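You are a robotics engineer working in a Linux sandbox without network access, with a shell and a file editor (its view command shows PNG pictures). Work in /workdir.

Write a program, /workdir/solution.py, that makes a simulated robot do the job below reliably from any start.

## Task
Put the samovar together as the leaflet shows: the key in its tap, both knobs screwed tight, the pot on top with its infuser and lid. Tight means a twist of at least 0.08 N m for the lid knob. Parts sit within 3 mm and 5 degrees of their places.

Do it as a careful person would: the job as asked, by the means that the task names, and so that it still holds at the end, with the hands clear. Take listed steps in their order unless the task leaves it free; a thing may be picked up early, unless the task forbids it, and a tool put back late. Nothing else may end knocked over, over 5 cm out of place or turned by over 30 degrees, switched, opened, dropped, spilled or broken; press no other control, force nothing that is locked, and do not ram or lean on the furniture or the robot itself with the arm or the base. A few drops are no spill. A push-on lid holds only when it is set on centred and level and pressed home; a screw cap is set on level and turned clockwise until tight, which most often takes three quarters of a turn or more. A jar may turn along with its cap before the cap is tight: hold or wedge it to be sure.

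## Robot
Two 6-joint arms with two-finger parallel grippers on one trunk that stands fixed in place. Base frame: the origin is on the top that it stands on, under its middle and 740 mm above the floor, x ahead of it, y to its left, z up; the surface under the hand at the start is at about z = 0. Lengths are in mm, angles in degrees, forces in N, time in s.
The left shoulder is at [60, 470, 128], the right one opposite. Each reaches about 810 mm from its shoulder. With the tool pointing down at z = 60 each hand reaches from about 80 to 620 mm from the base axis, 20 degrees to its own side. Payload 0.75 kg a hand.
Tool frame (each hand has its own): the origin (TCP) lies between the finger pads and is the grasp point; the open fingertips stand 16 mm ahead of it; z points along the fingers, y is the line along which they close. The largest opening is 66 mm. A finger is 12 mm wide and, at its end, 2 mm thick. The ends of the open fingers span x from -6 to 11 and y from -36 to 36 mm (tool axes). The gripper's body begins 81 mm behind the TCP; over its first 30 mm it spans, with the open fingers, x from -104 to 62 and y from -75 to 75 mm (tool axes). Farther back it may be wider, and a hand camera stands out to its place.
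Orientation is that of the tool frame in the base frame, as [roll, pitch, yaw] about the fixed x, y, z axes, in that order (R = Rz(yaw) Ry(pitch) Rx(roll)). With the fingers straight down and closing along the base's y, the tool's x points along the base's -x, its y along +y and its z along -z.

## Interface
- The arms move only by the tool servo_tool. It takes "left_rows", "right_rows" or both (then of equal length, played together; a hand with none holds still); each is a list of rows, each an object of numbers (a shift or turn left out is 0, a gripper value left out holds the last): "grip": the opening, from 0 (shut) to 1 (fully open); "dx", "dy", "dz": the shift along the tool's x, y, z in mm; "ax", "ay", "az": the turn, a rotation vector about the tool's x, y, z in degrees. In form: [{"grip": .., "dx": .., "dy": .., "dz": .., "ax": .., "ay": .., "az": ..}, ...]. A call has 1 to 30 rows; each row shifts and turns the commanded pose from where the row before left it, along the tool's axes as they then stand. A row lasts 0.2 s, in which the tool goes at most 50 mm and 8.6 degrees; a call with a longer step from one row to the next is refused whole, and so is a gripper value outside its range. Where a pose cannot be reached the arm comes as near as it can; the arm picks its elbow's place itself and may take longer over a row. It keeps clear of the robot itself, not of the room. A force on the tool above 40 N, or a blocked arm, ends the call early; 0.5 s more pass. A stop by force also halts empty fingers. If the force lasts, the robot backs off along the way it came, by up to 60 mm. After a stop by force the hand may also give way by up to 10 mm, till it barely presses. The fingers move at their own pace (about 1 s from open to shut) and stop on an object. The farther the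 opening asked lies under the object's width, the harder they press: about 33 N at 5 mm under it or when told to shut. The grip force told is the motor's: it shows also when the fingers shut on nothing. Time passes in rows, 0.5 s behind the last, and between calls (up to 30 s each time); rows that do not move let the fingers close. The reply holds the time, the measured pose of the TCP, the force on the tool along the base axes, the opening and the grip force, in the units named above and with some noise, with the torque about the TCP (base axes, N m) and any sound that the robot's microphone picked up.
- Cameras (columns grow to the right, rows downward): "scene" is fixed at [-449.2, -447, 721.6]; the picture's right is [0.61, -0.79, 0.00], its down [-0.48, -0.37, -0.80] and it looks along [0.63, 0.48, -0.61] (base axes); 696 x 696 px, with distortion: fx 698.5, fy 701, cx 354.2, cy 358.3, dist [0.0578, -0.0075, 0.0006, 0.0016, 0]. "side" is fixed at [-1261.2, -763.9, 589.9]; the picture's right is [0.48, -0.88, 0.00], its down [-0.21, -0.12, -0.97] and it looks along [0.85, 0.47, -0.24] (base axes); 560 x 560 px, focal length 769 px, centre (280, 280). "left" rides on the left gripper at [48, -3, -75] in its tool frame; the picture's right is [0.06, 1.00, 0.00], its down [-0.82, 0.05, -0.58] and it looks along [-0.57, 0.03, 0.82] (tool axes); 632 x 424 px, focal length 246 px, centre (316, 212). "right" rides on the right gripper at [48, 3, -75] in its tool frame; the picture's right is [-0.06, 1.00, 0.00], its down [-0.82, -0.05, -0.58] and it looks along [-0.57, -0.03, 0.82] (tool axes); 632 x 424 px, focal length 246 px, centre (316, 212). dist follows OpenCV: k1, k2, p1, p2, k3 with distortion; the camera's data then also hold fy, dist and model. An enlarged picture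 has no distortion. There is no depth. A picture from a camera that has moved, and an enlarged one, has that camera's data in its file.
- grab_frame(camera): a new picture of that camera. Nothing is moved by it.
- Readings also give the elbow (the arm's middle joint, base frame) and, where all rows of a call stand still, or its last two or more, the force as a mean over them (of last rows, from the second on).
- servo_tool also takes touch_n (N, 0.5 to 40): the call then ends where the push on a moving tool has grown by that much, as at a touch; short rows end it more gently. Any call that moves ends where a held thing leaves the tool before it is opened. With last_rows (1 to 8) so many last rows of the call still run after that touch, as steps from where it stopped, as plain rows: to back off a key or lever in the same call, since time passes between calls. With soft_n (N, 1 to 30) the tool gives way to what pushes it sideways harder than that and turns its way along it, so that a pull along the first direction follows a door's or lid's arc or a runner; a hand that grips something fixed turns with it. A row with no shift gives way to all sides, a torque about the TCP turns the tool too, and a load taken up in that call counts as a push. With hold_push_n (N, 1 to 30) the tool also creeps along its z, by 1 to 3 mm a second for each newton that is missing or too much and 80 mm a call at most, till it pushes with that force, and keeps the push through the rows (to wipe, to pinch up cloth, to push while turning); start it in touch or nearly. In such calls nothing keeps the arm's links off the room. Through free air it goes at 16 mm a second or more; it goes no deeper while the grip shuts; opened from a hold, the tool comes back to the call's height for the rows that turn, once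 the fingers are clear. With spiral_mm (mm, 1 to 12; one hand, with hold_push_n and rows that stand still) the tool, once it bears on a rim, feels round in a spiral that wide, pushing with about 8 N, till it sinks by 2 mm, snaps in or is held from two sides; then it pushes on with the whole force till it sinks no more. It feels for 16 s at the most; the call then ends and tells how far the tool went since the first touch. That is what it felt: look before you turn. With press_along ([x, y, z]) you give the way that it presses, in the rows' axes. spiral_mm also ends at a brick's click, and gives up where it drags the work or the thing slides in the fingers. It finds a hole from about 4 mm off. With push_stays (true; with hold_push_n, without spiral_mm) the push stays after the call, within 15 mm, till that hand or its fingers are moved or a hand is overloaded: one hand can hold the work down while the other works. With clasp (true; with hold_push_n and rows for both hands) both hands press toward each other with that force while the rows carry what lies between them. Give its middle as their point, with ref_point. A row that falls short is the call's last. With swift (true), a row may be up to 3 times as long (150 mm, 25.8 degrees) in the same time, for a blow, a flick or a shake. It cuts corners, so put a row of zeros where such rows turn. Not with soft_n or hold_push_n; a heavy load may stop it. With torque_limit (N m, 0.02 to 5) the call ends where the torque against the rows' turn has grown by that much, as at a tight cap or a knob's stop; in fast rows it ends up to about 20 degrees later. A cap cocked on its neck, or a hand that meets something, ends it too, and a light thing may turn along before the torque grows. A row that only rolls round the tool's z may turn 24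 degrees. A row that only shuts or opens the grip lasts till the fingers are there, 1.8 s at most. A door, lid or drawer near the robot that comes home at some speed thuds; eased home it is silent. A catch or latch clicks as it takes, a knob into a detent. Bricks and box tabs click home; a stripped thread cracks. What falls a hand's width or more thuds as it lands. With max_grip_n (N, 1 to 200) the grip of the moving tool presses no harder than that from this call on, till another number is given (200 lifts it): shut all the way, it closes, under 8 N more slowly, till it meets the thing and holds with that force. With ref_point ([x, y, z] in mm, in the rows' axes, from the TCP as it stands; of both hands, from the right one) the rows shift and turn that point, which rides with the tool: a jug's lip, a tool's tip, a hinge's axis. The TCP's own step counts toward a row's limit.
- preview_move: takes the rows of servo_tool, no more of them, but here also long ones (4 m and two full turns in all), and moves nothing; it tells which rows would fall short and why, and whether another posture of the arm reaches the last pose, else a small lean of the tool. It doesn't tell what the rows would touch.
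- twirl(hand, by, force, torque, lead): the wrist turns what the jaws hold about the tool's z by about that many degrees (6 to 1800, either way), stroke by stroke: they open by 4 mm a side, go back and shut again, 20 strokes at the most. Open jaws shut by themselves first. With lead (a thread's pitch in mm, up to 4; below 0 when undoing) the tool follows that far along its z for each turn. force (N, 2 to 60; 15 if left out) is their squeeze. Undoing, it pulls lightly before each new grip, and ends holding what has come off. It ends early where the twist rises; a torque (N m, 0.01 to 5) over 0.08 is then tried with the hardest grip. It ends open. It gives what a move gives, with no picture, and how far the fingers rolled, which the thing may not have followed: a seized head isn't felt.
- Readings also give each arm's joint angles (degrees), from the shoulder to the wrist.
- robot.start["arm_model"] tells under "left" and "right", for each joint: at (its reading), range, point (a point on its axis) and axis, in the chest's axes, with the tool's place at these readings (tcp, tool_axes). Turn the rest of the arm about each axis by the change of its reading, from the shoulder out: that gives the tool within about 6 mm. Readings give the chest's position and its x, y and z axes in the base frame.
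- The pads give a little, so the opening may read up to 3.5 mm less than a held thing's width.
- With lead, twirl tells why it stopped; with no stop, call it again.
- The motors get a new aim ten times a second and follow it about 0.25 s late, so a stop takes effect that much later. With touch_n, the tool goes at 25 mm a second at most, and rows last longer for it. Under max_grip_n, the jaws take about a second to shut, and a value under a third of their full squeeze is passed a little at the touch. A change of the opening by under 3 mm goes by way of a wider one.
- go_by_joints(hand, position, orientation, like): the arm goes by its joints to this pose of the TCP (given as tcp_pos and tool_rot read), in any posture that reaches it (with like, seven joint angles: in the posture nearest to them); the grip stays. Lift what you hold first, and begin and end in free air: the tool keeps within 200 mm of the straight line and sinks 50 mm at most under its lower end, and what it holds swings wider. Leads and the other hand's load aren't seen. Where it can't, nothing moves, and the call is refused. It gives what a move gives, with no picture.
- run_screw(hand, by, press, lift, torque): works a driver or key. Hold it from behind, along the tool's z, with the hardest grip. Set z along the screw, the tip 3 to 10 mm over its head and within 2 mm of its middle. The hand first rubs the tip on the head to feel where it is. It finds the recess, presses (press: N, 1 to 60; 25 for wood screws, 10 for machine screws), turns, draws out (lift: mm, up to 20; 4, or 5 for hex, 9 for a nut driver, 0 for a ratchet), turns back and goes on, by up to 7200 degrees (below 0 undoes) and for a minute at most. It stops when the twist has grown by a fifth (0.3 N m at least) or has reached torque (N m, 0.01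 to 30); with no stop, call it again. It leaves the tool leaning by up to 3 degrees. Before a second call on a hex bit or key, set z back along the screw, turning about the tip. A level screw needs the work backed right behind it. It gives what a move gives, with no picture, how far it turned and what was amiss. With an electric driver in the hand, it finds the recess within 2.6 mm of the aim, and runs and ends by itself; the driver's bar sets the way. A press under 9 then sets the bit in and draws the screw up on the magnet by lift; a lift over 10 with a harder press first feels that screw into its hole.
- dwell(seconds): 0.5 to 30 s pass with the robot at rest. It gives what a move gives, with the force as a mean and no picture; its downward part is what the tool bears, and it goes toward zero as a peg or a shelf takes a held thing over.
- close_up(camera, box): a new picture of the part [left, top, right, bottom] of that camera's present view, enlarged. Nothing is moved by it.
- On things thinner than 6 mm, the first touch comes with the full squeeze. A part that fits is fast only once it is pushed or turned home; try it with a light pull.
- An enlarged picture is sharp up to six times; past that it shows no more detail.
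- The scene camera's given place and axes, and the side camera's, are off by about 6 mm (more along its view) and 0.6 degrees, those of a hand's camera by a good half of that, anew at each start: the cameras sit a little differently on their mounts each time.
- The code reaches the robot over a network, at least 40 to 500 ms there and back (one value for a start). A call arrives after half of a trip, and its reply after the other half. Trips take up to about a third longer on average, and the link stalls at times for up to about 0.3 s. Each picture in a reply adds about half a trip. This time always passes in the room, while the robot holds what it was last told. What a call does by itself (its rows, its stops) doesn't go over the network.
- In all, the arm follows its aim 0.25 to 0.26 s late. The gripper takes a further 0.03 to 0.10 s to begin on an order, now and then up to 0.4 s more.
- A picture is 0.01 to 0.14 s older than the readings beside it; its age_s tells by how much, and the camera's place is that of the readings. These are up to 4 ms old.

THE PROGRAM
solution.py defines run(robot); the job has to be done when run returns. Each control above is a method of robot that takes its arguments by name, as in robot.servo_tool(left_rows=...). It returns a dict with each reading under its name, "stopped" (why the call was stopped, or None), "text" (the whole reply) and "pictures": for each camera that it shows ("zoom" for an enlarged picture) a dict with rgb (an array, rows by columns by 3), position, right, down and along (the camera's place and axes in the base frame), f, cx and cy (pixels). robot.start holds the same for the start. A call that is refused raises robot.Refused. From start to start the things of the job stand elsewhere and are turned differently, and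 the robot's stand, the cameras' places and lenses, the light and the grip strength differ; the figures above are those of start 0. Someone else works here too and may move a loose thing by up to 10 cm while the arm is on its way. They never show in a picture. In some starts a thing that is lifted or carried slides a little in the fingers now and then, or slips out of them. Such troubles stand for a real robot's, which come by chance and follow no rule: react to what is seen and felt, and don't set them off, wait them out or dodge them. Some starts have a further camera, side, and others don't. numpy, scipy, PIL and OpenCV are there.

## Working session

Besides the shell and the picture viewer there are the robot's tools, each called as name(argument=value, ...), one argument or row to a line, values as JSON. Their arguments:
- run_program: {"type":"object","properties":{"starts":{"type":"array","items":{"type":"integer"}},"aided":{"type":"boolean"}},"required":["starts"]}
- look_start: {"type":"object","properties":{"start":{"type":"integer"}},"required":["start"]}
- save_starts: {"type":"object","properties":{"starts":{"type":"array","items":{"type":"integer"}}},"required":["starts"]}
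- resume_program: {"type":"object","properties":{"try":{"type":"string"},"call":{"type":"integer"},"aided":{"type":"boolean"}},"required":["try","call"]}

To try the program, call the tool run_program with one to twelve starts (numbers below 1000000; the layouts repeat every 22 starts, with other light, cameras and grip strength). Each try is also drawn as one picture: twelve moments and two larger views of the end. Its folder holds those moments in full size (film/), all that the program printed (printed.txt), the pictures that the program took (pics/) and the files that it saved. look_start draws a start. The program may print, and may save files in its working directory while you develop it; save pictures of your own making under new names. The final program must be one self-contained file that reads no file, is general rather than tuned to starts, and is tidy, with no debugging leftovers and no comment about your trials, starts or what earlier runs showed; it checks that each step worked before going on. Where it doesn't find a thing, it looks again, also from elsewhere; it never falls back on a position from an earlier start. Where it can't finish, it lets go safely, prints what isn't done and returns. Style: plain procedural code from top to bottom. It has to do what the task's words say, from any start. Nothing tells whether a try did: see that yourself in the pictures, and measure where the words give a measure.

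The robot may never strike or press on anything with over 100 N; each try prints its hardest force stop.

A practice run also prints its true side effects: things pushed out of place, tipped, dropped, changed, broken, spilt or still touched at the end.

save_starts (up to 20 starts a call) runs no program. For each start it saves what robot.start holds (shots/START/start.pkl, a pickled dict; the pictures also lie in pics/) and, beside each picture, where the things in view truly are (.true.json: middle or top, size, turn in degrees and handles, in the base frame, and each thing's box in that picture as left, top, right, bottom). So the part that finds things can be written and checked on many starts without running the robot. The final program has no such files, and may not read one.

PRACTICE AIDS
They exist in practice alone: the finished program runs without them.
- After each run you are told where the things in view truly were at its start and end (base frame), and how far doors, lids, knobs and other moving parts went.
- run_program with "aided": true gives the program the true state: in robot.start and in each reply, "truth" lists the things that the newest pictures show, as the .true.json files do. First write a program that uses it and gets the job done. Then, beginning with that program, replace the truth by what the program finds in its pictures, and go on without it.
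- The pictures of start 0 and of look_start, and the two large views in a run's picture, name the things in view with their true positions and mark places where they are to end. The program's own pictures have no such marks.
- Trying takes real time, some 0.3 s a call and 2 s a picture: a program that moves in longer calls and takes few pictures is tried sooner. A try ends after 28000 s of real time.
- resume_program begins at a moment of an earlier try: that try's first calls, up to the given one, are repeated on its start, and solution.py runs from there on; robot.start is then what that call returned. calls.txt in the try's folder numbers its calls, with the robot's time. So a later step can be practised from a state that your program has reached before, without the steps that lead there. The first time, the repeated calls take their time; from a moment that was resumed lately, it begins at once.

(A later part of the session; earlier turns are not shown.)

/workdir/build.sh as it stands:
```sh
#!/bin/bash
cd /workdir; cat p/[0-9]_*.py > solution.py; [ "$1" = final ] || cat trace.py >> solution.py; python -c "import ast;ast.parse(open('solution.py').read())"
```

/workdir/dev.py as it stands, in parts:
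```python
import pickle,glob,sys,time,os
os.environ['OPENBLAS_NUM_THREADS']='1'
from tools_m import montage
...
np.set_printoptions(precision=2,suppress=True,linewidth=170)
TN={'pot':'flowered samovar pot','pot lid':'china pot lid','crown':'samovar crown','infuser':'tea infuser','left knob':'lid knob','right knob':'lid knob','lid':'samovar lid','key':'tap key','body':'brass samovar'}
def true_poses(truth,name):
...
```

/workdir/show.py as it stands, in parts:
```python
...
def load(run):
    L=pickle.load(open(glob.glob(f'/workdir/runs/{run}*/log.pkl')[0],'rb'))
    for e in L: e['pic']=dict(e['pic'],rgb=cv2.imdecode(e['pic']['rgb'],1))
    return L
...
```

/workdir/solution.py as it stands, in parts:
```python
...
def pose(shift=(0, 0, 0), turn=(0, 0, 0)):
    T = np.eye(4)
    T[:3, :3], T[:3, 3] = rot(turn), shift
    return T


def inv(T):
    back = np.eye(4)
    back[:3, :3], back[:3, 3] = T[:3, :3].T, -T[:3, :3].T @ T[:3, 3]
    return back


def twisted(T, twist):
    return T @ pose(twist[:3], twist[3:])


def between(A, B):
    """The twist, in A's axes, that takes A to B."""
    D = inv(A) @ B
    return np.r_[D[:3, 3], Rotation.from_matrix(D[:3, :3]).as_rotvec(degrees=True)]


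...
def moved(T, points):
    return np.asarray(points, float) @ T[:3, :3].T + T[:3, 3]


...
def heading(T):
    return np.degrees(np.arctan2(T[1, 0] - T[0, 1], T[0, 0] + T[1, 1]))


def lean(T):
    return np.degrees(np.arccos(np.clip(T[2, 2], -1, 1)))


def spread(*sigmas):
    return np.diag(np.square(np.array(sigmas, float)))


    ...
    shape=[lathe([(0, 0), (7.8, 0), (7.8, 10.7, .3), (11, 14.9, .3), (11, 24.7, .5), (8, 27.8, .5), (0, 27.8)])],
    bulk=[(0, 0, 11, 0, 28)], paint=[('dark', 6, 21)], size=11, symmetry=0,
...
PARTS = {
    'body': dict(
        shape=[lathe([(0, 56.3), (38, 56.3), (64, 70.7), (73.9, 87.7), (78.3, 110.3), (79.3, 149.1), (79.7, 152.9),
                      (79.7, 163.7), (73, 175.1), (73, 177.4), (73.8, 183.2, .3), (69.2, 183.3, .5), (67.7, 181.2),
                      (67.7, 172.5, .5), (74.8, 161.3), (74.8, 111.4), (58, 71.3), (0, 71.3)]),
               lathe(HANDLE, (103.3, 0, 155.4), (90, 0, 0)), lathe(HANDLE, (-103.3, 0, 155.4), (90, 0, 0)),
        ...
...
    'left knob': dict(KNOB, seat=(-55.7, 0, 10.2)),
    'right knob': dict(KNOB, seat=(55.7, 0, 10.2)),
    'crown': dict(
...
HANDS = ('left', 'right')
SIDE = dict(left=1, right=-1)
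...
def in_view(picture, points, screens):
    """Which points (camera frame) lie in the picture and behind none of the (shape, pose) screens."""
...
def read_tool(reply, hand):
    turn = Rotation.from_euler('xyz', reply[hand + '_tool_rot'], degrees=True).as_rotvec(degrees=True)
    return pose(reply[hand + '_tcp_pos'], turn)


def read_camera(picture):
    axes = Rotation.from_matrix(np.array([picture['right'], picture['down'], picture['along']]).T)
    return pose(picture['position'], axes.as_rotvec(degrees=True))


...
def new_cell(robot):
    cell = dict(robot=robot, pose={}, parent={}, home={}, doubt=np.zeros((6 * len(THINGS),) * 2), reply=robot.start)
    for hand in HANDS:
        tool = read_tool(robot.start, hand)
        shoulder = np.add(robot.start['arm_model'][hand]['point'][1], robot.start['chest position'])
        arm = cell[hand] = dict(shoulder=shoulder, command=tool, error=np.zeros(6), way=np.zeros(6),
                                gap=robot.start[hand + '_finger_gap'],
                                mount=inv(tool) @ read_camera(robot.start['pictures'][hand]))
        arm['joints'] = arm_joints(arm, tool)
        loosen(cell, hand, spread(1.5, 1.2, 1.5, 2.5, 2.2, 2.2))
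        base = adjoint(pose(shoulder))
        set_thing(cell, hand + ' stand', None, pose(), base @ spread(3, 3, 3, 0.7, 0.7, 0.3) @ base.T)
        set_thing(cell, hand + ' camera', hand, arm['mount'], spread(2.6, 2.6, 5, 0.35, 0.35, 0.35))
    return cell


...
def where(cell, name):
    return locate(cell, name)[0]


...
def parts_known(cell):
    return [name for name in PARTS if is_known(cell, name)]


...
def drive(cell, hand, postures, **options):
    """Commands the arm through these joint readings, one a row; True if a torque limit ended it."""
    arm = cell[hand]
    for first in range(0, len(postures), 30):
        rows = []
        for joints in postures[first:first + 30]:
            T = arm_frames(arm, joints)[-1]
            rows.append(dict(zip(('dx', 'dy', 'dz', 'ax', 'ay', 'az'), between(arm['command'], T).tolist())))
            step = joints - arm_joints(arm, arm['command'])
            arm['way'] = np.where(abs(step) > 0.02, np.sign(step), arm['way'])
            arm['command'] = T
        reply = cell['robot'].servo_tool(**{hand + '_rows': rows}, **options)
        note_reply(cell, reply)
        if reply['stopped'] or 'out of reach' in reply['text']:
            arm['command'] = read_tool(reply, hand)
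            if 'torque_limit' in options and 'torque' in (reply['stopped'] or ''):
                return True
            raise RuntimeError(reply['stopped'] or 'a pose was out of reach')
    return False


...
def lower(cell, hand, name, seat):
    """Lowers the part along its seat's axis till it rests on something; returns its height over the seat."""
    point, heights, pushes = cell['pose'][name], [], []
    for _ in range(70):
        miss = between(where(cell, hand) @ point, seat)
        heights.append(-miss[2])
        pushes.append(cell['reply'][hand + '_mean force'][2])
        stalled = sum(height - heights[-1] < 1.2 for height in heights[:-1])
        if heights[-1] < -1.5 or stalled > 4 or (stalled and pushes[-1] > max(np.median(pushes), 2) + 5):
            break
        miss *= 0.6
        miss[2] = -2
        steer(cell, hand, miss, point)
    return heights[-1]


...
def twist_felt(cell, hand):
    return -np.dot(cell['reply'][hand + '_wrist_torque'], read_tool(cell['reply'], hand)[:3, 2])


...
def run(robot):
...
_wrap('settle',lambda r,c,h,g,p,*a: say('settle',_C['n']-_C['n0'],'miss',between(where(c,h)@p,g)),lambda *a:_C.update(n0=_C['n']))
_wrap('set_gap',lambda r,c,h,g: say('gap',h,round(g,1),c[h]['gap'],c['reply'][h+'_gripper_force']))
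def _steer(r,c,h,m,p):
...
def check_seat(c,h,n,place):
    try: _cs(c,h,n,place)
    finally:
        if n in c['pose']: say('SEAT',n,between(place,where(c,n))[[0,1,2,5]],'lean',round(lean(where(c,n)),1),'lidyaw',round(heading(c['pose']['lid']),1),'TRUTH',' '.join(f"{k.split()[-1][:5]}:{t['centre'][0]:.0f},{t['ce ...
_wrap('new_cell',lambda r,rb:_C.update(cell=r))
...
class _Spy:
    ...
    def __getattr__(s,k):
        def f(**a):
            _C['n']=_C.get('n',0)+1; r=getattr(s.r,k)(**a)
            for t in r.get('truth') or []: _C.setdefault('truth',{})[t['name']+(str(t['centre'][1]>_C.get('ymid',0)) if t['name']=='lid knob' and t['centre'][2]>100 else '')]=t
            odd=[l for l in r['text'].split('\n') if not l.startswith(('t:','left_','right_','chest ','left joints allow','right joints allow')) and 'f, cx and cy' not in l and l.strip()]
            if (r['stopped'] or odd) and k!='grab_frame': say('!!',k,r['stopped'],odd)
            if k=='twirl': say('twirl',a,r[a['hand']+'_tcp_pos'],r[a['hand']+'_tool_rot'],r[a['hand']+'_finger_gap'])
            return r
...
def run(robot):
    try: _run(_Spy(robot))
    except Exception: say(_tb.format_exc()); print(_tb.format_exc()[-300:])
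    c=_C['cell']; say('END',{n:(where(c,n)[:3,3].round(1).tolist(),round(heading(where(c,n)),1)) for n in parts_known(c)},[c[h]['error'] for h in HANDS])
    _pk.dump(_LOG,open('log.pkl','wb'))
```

```bash
cd /workdir && cat > mock.py <<'EOF'
"""logic-only mock: perfect arm, fits from ground truth. usage: mock.py start [event:call_or_name ...]"""
import os,sys,pickle,glob,json,time
os.environ['OPENBLAS_NUM_THREADS']='1'
os.makedirs('/tmp/mock',exist_ok=True); os.chdir('/tmp/mock')
exec(compile(open('/workdir/solution.py').read(),'solution.py','exec'))
TN={'pot':'flowered samovar pot','pot lid':'china pot lid','crown':'samovar crown','infuser':'tea infuser','left knob':'lid knob','right knob':'lid knob','lid':'samovar lid','key':'tap key','body':'brass samovar'}
S=int(sys.argv[1]); EV=[a.split(':') for a in sys.argv[2:]]
st=pickle.load(open(f'/workdir/shots/{S}/start.pkl','rb')); tr={}
for f in glob.glob(f'/workdir/shots/{S}/pics/*.true.json'):
    for t in json.load(open(f)): tr[(t['name'],tuple(t['centre']))]=t
W={n:sorted([pose(t['centre'][:2]+[t['foot_top_z'][0]+.2*(n!='body')],(0,0,t['yaw']))@pose((0,35 if n=='body' else 0,0)) for t in tr.values() if t['name']==TN[n]],key=lambda T:T[1,3])[-1 if n=='left knob' else 0] for n in TN}
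def tw(n): return W['body']@pose(PARTS['tap']['seat']) if n=='tap' else W[n]
def seats(n):
    return [pose(moved(tw(PARTS[n]['support']),PARTS[m]['seat'])) for m in (['left knob','right knob'] if 'knob' in n else [n])]
class Mock:
    class Refused(Exception): pass
    def __init__(s):
        s.start=st; s.cmd={h:read_tool(st,h) for h in HANDS}; s.T=dict(s.cmd); s.gap=dict(left=66.2,right=66.2); s.held={}; s.t=0; s.turn={}; s.n=0; s.pics=0
        s.mount={h:inv(s.T[h])@read_camera(st['pictures'][h]) for h in HANDS}
    def reply(s,stopped=None,f=0,tq=0.04,still=True):
        r=dict(stopped=stopped,text='',pictures={})
        for h in HANDS:
            r[h+'_tcp_pos']=s.T[h][:3,3].tolist(); r[h+'_tool_rot']=Rotation.from_matrix(s.T[h][:3,:3]).as_euler('xyz',degrees=True).tolist()
            r[h+'_finger_gap']=s.gap[h]; r[h+'_gripper_force']=0; r[h+'_ft_force']=[0,0,f]; r[h+'_wrist_torque']=[0,0,tq]
            if still and not stopped: r[h+'_mean force']=[0,0,f]
        return r
    def pic(s,h):
        C=s.T[h]@s.mount[h]; s.pics+=1; s.cam=C
        return dict(st['pictures'][h],position=C[:3,3],right=C[:3,0],down=C[:3,1],along=C[:3,2],C=C)
    def grab_frame(s,camera): return dict(s.reply(),pictures={camera:s.pic(camera)})
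    def close_up(s,camera,box):
        assert 0<=box[0]<box[2]<=632 and 0<=box[1]<box[3]<=424,box
        return dict(stopped=None,text='',pictures={'zoom':s.pic(camera)})
    def dwell(s,seconds): return s.reply()
    def servo_tool(s,**a):
        h='left' if 'left_rows' in a else 'right'; rows=a[h+'_rows']; assert 1<=len(rows)<=30; f=0; tq=.04; s.t+=.6; s.n+=1
        for k,row in enumerate(rows):
            d=np.array([row.get(c,0) for c in ('dx','dy','dz','ax','ay','az')]); s.t+=.2
            if np.linalg.norm(d[:3])>50 or np.linalg.norm(d[3:])>(24 if abs(d[:5]).max()<1e-9 else 8.6): raise s.Refused(f'step {d}')
            s.cmd[h]=twisted(s.cmd[h],d); s.T[h]=s.cmd[h].copy()
            if 'grip' in row:
                g=row['grip']*66.3; s.t+=.6
                if h in s.held and g>s.gap[h]:
                    n=s.held.pop(h)[0]
                    if lean(W[n])<12 and W[n][2,3]<20: W[n]=pose((*W[n][:2,3],W[n][2,3] if n=='key' else 4.2),(0,0,heading(W[n])))
                    if n=='infuser' and W[n][2,3]>200: W[n][2,3]=seats(n)[0][2,3]
                if g<5 and h not in s.held:
                    for n in TN:
                        if n!='body':
                            p=moved(inv(W[n]),moved(s.T[h],PARTS[n]['pad'])); gp=PARTS[n]['grip']
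                            if np.hypot(np.hypot(*p[:2])-abs(gp[1]),p[2]-gp[2])<(5 if lean(W[n])<20 else 30): s.held[h]=(n,inv(s.T[h])@W[n],W[n].copy())
                s.gap[h]=PARTS[s.held[h][0]]['width']-1 if h in s.held else g
            if h in s.held:
                n,G,W0=s.held[h]; P=s.T[h]@G
                on=[Q for Q in seats(n) if np.linalg.norm(P[:2,3]-Q[:2,3])<3]
                if 'knob' in n and on and P[2,3]<on[0][2,3]+5 and abs(d[5])>.5:
                    s.turn[n]=s.turn.get(n,0)+d[5]; tq=.04+max(0,s.turn[n]-1440)*.02
                    if 'torque_limit' in a and tq>.11: s.turn[n]-=4; W['lid']=W['lid']@pose(turn=(0,0,-1)); return s.reply('the torque grew by the amount asked')
                if on:
                    low=on[0][2,3]+PARTS[n].get('short',0)*max(0,1-s.turn.get(n,0)/1440)
                    if P[2,3]<low or s.turn.get(n): f=(low-P[2,3])*2; up=pose((0,0,low-P[2,3])); P=up@P; s.T[h]=up@s.T[h]
                W[n]=P
                for e in EV:
                    if e[1]==n and P[2,3]>W0[2,3]+70 and e[0] in('drop','side','flip','lose','slide'):
                        EV.remove(e)
                        if e[0]=='slide': s.held[h]=(n,pose((1,0,2),(0,5,0))@G,W0); break
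                        del s.held[h]; s.gap[h]=0; r=PARTS[n]['size']
                        W[n]={'drop':pose((W0[0,3]+20,W0[1,3]-10*SIDE[h],4.2),(0,0,heading(W0)+30)),'lose':pose((0,0,-700)),
                              'side':pose((W0[0,3]+20,W0[1,3]-10*SIDE[h],4.2+r),(0,0,40))@pose(turn=(0,90,0)),'flip':pose((W0[0,3]+20,W0[1,3],44),(0,180,0))}[e[0]]
                        return s.reply('the held thing left the tool')
            for e in EV:
                if e[0]=='move' and np.linalg.norm(s.T[h][:3,3]-W[e[1]][:3,3])<(260 if e[1]=='body' else 130) and (e[1]!='body' or h in s.held):
                    EV.remove(e); M=pose((float(e[2]),float(e[3]),0))
                    for n in TN:
                        if n==e[1] or (e[1]=='body' and W[n][2,3]>60 and n not in [x[0] for x in s.held.values()]): W[n]=M@W[n]
        return s.reply(None,f,tq,abs(d).max()<1e-6)
R=Mock()
def cands(shape): return [n for n in list(TN)+['tap'] if PARTS[n]['shape'][0] is shape[0]]
def fit(picture,shape,T,doubt,screens,search=None):
    if 'lines' in shape[0]: return np.zeros(6),doubt*.1,.9
    best=None
    for n in cands(shape):
        X=inv(picture['C'])@tw(n); sym=PARTS[n]['symmetry']
        k=np.arange(0,360,sym or 2); t=min((between(T,X@pose(turn=(0,0,a))) for a in k),key=lambda t:np.linalg.norm(t[3:]))
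        if not sym: t[5]=0
        if best is None or np.linalg.norm(t[:3])<np.linalg.norm(best[:3]): best=t
    if np.linalg.norm(best[:3])>12 or np.linalg.norm(best[3:])>15: return np.zeros(6),doubt,.1
    Rm=np.linalg.inv(spread(.1,.1,.1,.1,.1,.1 if sym else 1e3)); left=np.linalg.inv(np.linalg.inv(doubt)+Rm)
    return left@Rm@best,left,.7
def likely_places(cell,hand,picture,name,floor):
    out=[]
    for n in cands(PARTS[name]['shape']):
        p=moved(inv(picture['C']),W[n][:3,3])
        if lean(W[n])<10 and W[n][2,3]<20 and in_view(picture,p[None],())[0] and np.linalg.norm(p)<250+3*PARTS[name]['size'] and all(np.linalg.norm(where(cell,o)[:3,3]-W[n][:3,3])>15 for o in parts_known(cell)): out.append(np.r_[W[n][:2,3],floor])
    return out
def likely_headings(cell,hand,picture,name,search): return [heading(W[name])]
def rest_on_floor(*a): pass
if os.path.exists('/workdir/mock_extra.py'): exec(open('/workdir/mock_extra.py').read())
t=time.time(); run(R)
print('calls',R.n,'pics',R.pics,'sim',round(R.t),'cpu',round(time.time()-t),{n:(W[n][:3,3].round().tolist(),round(heading(W[n]))) for n in W},R.turn,R.held.keys(),EV)
EOF
time python mock.py 0; grep -E "SEAT|TROUBLE|Error" /tmp/mock/trace.txt | cut -c1-150
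```

```text
Traceback (most recent call last):
  File "/workdir/mock.py", line 10, in <module>
    for t in json.load(open(f)): tr[(t['name'],tuple(t['centre']))]=t
                                     ~^^^^^^^^
TypeError: string indices must be integers, not 'str'

real	0m0.677s
user	0m0.594s
sys	0m0.065s
```

```bash
cd /workdir && sed -i "s/for t in json.load(open(f)):/for t in json.load(open(f))['things']:/" mock.py && time python mock.py 0; grep -E "SEAT|TROUBLE|Error" /tmp/mock/trace.txt | cut -c1-150
```

```text
right knob the grip missed
right knob the grip missed
right knob the grip missed
right knob the grip missed
calls 268 pics 101 sim 526 cpu 21 {'pot': ([253.0, -244.0, 4.0], -86), 'pot lid': ([183.0, -315.0, 4.0], -86), 'crown': ([93.0, -288.0, 4.0], -86), 'infuser': ([142.0, -191.0, 4.0], -86), 'left knob': ([242.0, -41.0, 189.0], 64), 'right knob': ([243.0, 71.0, 187.0], -78), 'lid': ([243.0, 15.0, 176.0], -91), 'key': ([127.0, 15.0, 80.0], 90), 'body': ([243.0, 15.0, 0.0], -90)} {'right knob': np.float64(1447.7010376750065)} dict_keys([]) []
[83] SEAT key [-0.1  0.1 -0.  -0. ] lean 0.2 lidyaw -86.0 TRUTH 
[128] SEAT lid [ 0.1  0.1  0.  -0. ] lean 0.4 lidyaw -0.0 TRUTH 
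[171] SEAT left knob [   0.   -0.    0. -110.] lean 0.3 lidyaw -0.0 TRUTH 
[251] SEAT left knob [-0.3 -0.4 -0.1 -0.9] lean 0.5 lidyaw -0.9 TRUTH 
[290] SEAT right knob [ -0.2  -0.   -0.  119. ] lean 0.5 lidyaw -1.0 TRUTH 
[309] TROUBLE right knob the grip missed []
[329] TROUBLE right knob the grip missed []
[349] TROUBLE right knob the grip missed []
[369] TROUBLE right knob the grip missed []
real	0m21.353s
user	0m21.035s
sys	0m0.292s
```

```bash
cd /workdir; ls; wc -l p/*.py; cat build.sh; cat p/1_geometry.py p/2_parts.py
```

```text
build.sh
dev.py
mock.py
p
pics
runs
shots
show.py
solution.py
src
start0
t1.py
t10.py
t11.py
t12.py
t13.py
t14.py
t15.py
t16.py
t17.py
t2.py
t3.py
t4.py
t5.py
t6.py
t7.py
t8.py
t9.py
tools_m.py
tr.sh
trace.py
v
v1.py
v2.py
   76 p/1_geometry.py
  125 p/2_parts.py
  195 p/3_outline.py
  149 p/4_belief.py
  255 p/5_seeing.py
  230 p/6_moving.py
  425 p/7_job.py
 1455 total
#!/bin/bash
cd /workdir; cat p/[0-9]_*.py > solution.py; [ "$1" = final ] || cat trace.py >> solution.py; python -c "import ast;ast.parse(open('solution.py').read())"
"""Puts the samovar together in the leaflet's order.

The hand cameras find each part by fitting its outline to the picture. One Kalman filter takes in
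every fit and keeps the parts' poses, the cameras' mounts and the errors of the arms' readings.
Each part is gripped, measured in the hand, lowered onto its seat and checked by a further look.
Lengths are in mm, angles in degrees; a pose is a 4 x 4 matrix, a twist is (shift, turn).
"""
import cv2
import numpy as np
from scipy.ndimage import gaussian_filter1d
from scipy.spatial import ConvexHull
from scipy.spatial.transform import Rotation


# ---------------------------------------------------------------- poses

def rot(turn):
    """Rotation matrix of a rotation vector."""
    return cv2.Rodrigues(np.radians(np.asarray(turn, float)))[0]


def pose(shift=(0, 0, 0), turn=(0, 0, 0)):
    T = np.eye(4)
    T[:3, :3], T[:3, 3] = rot(turn), shift
    return T


def inv(T):
    back = np.eye(4)
    back[:3, :3], back[:3, 3] = T[:3, :3].T, -T[:3, :3].T @ T[:3, 3]
    return back


def twisted(T, twist):
    return T @ pose(twist[:3], twist[3:])


def between(A, B):
    """The twist, in A's axes, that takes A to B."""
    D = inv(A) @ B
    return np.r_[D[:3, 3], Rotation.from_matrix(D[:3, :3]).as_rotvec(degrees=True)]


def adjoint(T):
    """Turns a small twist of the frame T into the same motion told in T's parent frame."""
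    A = np.zeros((6, 6))
    A[:3, :3] = A[3:, 3:] = T[:3, :3]
    A[:3, 3:] = np.radians(np.cross(T[:3, 3], T[:3, :3].T).T)
    return A


def moved(T, points):
    return np.asarray(points, float) @ T[:3, :3].T + T[:3, 3]


def unit(v):
    return v / np.maximum(np.linalg.norm(v, axis=-1, keepdims=True), 1e-9)


def heading(T):
    return np.degrees(np.arctan2(T[1, 0] - T[0, 1], T[0, 0] + T[1, 1]))


def lean(T):
    return np.degrees(np.arccos(np.clip(T[2, 2], -1, 1)))


def spread(*sigmas):
    return np.diag(np.square(np.array(sigmas, float)))


def pointing(point, azimuth, tilt):
    """Tool pose with the fingers down, leaning toward the azimuth, the camera on the lower side."""
    return pose(point, (0, 0, azimuth)) @ pose(turn=(0, 180 - tilt, 0))


# ---------------------------------------------------------------- shapes of the parts

def lathe(profile, at=(0, 0, 0), turn=(0, 0, 0), weight=1.0):
    """Solid of revolution from (radius, height) corners; a third number weights a visible crease."""
    rows = np.array([(*corner, 0)[:3] for corner in profile], float)
    return dict(profile=rows[:, :2], crease=rows[:, 2], frame=pose(at, turn), weight=weight)


def block(corners, weight=1.0):
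    """Convex solid; with weight 0 it only hides what lies behind it."""
    hull = ConvexHull(corners)
    ridges = [(face[k - 1], face[k - 2], f, g) for f, face in enumerate(hull.simplices)
              for k, g in enumerate(hull.neighbors[f]) if g > f]
    return dict(corners=hull.points, planes=hull.equations, ridges=ridges, frame=pose(), weight=weight)


def tube(path):
    """Bent tube through (x, z, radius) points."""
    return [lathe([(r0, 0), (r1, np.hypot(x1 - x0, z1 - z0))], (x0, 0, z0),
                  (0, np.degrees(np.arctan2(x1 - x0, z1 - z0)), 0))
            for (x0, z0, r0), (x1, z1, r1) in zip(path, path[1:])]


def finger_edges(gap):
    """The sharp edges by which a hand camera sees its own fingers."""
    lines = np.array([[(-1.4, -0.1, 16.0), (8.2, -0.1, 16.1)], [(-1.4, -0.1, 16.0), (-19.9, 5.0, -35)],
                      [(8.2, 2.4, 16.1), (15.55, 17.75, -20)]]) + (0, gap / 2, 0)
    return [dict(lines=np.r_[lines, lines * (1, -1, 1)], frame=pose(), weight=1.0)]


def hand_solids(gap):
    tip = [(x, y, 17) for x in (-2, 9) for y in (-0.6, 3)] + [(x, y, -75) for x in (-34, 27) for y in (8, 42)]
    heel = [(x, y, z) for x, z in ((15, -40), (27, -50), (33, -75), (0, -75)) for y in (6, 45)]
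    body = [(x, y, z) for x in (-104, 35) for y in (-75, 75) for z in (-81, -200)]
    return [block(body, 0)] + [block((np.array(corners) + (0, gap / 2, 0)) * (1, side, 1), 0)
                               for corners in (tip, heel) for side in (1, -1)]


HANDLE = [(0, -21.7), (5.5, -21.7), (7.7, -19.3), (7.7, 19.3), (5.5, 21.7), (0, 21.7)]
STUD = [(0, 10), (2.2, 10), (2.2, 18.7), (1.4, 19.5, .5), (0, 19.5)]
BLADE = [(6.1, 32.75), (15.8, 38.5), (15.8, 50.6), (1.5, 58.5)]
HOLDER = lathe([(0, -4), (11.9, -4), (11.9, 20.8, .5), (10.9, 21.8, .5), (0, 21.8)])
KNOB = dict(
    shape=[lathe([(0, 0), (7.8, 0), (7.8, 10.7, .3), (11, 14.9, .3), (11, 24.7, .5), (8, 27.8, .5), (0, 27.8)])],
    bulk=[(0, 0, 11, 0, 28)], paint=[('dark', 6, 21)], size=11, symmetry=0,
    grip=(0, 0, 21), pad=(0, 0, 9), width=22, tilts=range(-40, 31, 5), support='lid', entry=9.3, short=3)

# shape: solids for the cameras. bulk: upright cylinders (x, y, radius, foot, top) to keep clear of.
# paint: rings (colour, radius, height) inside the outline. size: radius of the main outline.
# symmetry: turn after which it looks the same, 0 if round. grip: the point held, pad: the same point
# in the tool's frame. seat: its place on the support. entry: height over the seat where they first meet.
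# short: height over the seat at which the hand lets go, where a thread begins or the fingertips touch.
PARTS = {
    'body': dict(
        shape=[lathe([(0, 56.3), (38, 56.3), (64, 70.7), (73.9, 87.7), (78.3, 110.3), (79.3, 149.1), (79.7, 152.9),
                      (79.7, 163.7), (73, 175.1), (73, 177.4), (73.8, 183.2, .3), (69.2, 183.3, .5), (67.7, 181.2),
                      (67.7, 172.5, .5), (74.8, 161.3), (74.8, 111.4), (58, 71.3), (0, 71.3)]),
               lathe(HANDLE, (103.3, 0, 155.4), (90, 0, 0)), lathe(HANDLE, (-103.3, 0, 155.4), (90, 0, 0)),
               lathe([(0, 0), (10.9, 0), (10.9, 27), (0, 27)], (0, -115.5, 75.3), weight=2),
               lathe([(0, 74), (5.7, 74), (5.7, 100), (0, 100)], (0, 0, 90.3), (90, 0, 0), weight=2)],
        bulk=[(0, 0, 80, 0, 166), (0, 0, 75, 0, 183), (0, -95, 8, 81, 97), (0, -115.5, 11, 70, 102),
              (0, -140, 12, 55, 93)] + [(x, y, 14, 146, 164) for x in (-98, 98) for y in (-18, 0, 18)],
        paint=[('brass', 55, 150)], size=75, symmetry=360),
    'holder': dict(shape=[HOLDER], bulk=[(0, 0, 12, -4, 22)], size=14),
    'tap': dict(
        shape=[lathe([(0, -30), (8, -30), (10.9, -27), (10.9, -1.2, .5), (10, 0, .5), (8, 0, .5), (6.5, -1.6, .5),
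                      (5.8, -22), (0, -22)]),
               lathe([(0, -41), (5.7, -41), (5.7, -15), (0, -15)], (0, 0, -12), (90, 0, 0))],
        bulk=[], size=11, symmetry=360, support='body', seat=(0, -115.5, 102.3)),
    'key': dict(
        shape=[lathe([(0, 0), (5, 0), (6, 22), (9.9, 22, .5), (9.9, 25, .5), (8.3, 26.6, .5), (0, 26.6)]),
               block([(side * x, y, z) for x, z in BLADE for side in (1, -1) for y in (-4, 4)])],
        bulk=[(0, 0, 6, 0, 22), (0, 0, 16, 22, 59)], paint=[('dark', 2, 46), ('dark', 2, 52)], size=12, symmetry=180,
        grip=(0, 0, 46), pad=(3, 0, 9), width=31.6, tilts=range(-20, 31, 5),
        support='tap', seat=(0, 0, -22), entry=22),
    'lid': dict(
        shape=[lathe([(22.1, 0), (65.5, 0), (67.5, 2.4), (67.5, 7.5), (73.5, 7.5, .3), (73.5, 9, .5),
                      (72.4, 10.2, .5), (38, 10.2, .5), (29, 22.2, .5), (25, 22.2, .5), (25, 42.2, .5),
                      (24, 43.2, .5), (22, 43.2, .5), (22, 10, .3), (22.1, 0)]),
               lathe(STUD, (55.7, 0, 0), weight=2), lathe(STUD, (-55.7, 0, 0), weight=2),
               lathe([(0, 10), (6.9, 10, .5), (6.9, 16.3, .5), (3.8, 19.7, .5), (0, 19.7)], (0, -55.7, 0), weight=2)],
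        bulk=[(0, 0, 73.5, 0, 10), (0, 0, 33, 10, 20), (0, 0, 25, 20, 43), (0, -55.7, 7, 10, 20)],
        paint=[('brass', 48, 10), ('brass', 66, 10)], size=73, symmetry=360,
        grip=(0, 0, 35), pad=(3, 0, 8), width=50, tilts=range(0, 36, 5),
        support='body', seat=(0, 0, 176.3), entry=7.5),
    'left knob': dict(KNOB, seat=(-55.7, 0, 10.2)),
    'right knob': dict(KNOB, seat=(55.7, 0, 10.2)),
    'crown': dict(
        shape=[lathe([(25.7, 0), (28.5, 0, .5), (28.5, 18.8), (39.1, 18.8), (40.9, 22.1, .5), (40.9, 38.7, .5),
                      (39.8, 39.7, .5), (38.8, 39.7, .5), (37.8, 38.7, .5), (37.8, 22.6), (25.7, 22.6, .5),
                      (25.7, 0, .5)])],
        bulk=[(0, 0, 28.5, 0, 19), (0, 0, 41, 19, 40)], paint=[('brass', 33, 27)], size=41, symmetry=0,
        grip=(0, 39.3, 33), pad=(3, 0, 9), width=3.1, tilts=range(0, 41, 5),
        support='lid', seat=(0, 0, 21.4), entry=22),
    'pot': dict(
        shape=[lathe([(0, 0), (28.5, 0), (29.7, 2.7), (44, 34.7), (44.9, 47.3), (42.2, 58.1), (27.3, 71, .5),
                      (27.3, 79.9, .3), (24.1, 79.9, .5), (24.1, 67.5), (40, 50), (25, 4), (0, 4)])]
        + tube([(40.6, 30.1, 9.5), (60.1, 41.75, 6.5), (63.25, 59.5, 5.5), (70.6, 70.75, 4.5)])
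        + tube([(-40.6, 58, 4.3), (-60.75, 62, 4.3), (-68.75, 56, 4.3), (-68.9, 40, 4.3), (-59.5, 35.25, 4.5),
                (-42.5, 30.6, 4.4)]),
        bulk=[(0, 0, 30, 0, 15), (0, 0, 45, 15, 62), (0, 0, 27.3, 62, 80), (55, 0, 10, 25, 62), (68, 0, 8, 45, 76),
              (-52, 0, 8, 28, 66), (-66, 0, 8, 32, 66)],
        paint=[('white', 35, 64)], size=45, symmetry=360,
        grip=(0, 0, 77), pad=(3, 0, 12), width=54.6, tilts=range(10, 51, 5),
        support='crown', seat=(0, 0, 22.6), entry=17),
    'infuser': dict(
        shape=[lathe([(0, 0), (21, 0), (23, 2.5), (23, 43.3), (27.2, 43.3), (27.2, 44.5, .5), (21.9, 44.5, .5),
                      (20.7, 43.2, .5), (20.7, 3, .3), (0, 3)])],
        bulk=[(0, 0, 23, 0, 43), (0, 0, 27.2, 43, 44.5)], paint=[('grey', 24.5, 44.5)], size=27, symmetry=0,
        grip=(0, 0, 44), pad=(3, 0, 11), width=54.4, tilts=range(10, 51, 5),
        support='pot', seat=(0, 0, 36.6), entry=43.3, short=6.3),
    'pot lid': dict(
        shape=[lathe([(0, 0), (19, 0), (19, 6.5), (27.5, 6.5, .5), (27.5, 8.7, .5), (18, 12), (4.2, 15.5, .3),
                      (4.2, 18.5), (5, 18.5), (7.3, 21.5), (7.3, 30, .5), (4.6, 32.4, .5), (0, 32.4)])],
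        bulk=[(0, 0, 19, 0, 6), (0, 0, 27.5, 6, 12), (0, 0, 7.3, 12, 33)],
        paint=[('white', 20, 11), ('blue', 3, 27)], size=27, symmetry=0,
        grip=(0, 0, 26), pad=(3, 0, 9), width=14.6, tilts=range(10, 51, 5),
        support='infuser', seat=(0, 0, 38), entry=6.5),
}
TRAY_FLOOR, HOLDER_FLOOR = 4.2, 8.2
HANDS = ('left', 'right')
SIDE = dict(left=1, right=-1)
OTHER = dict(left='right', right='left')
```

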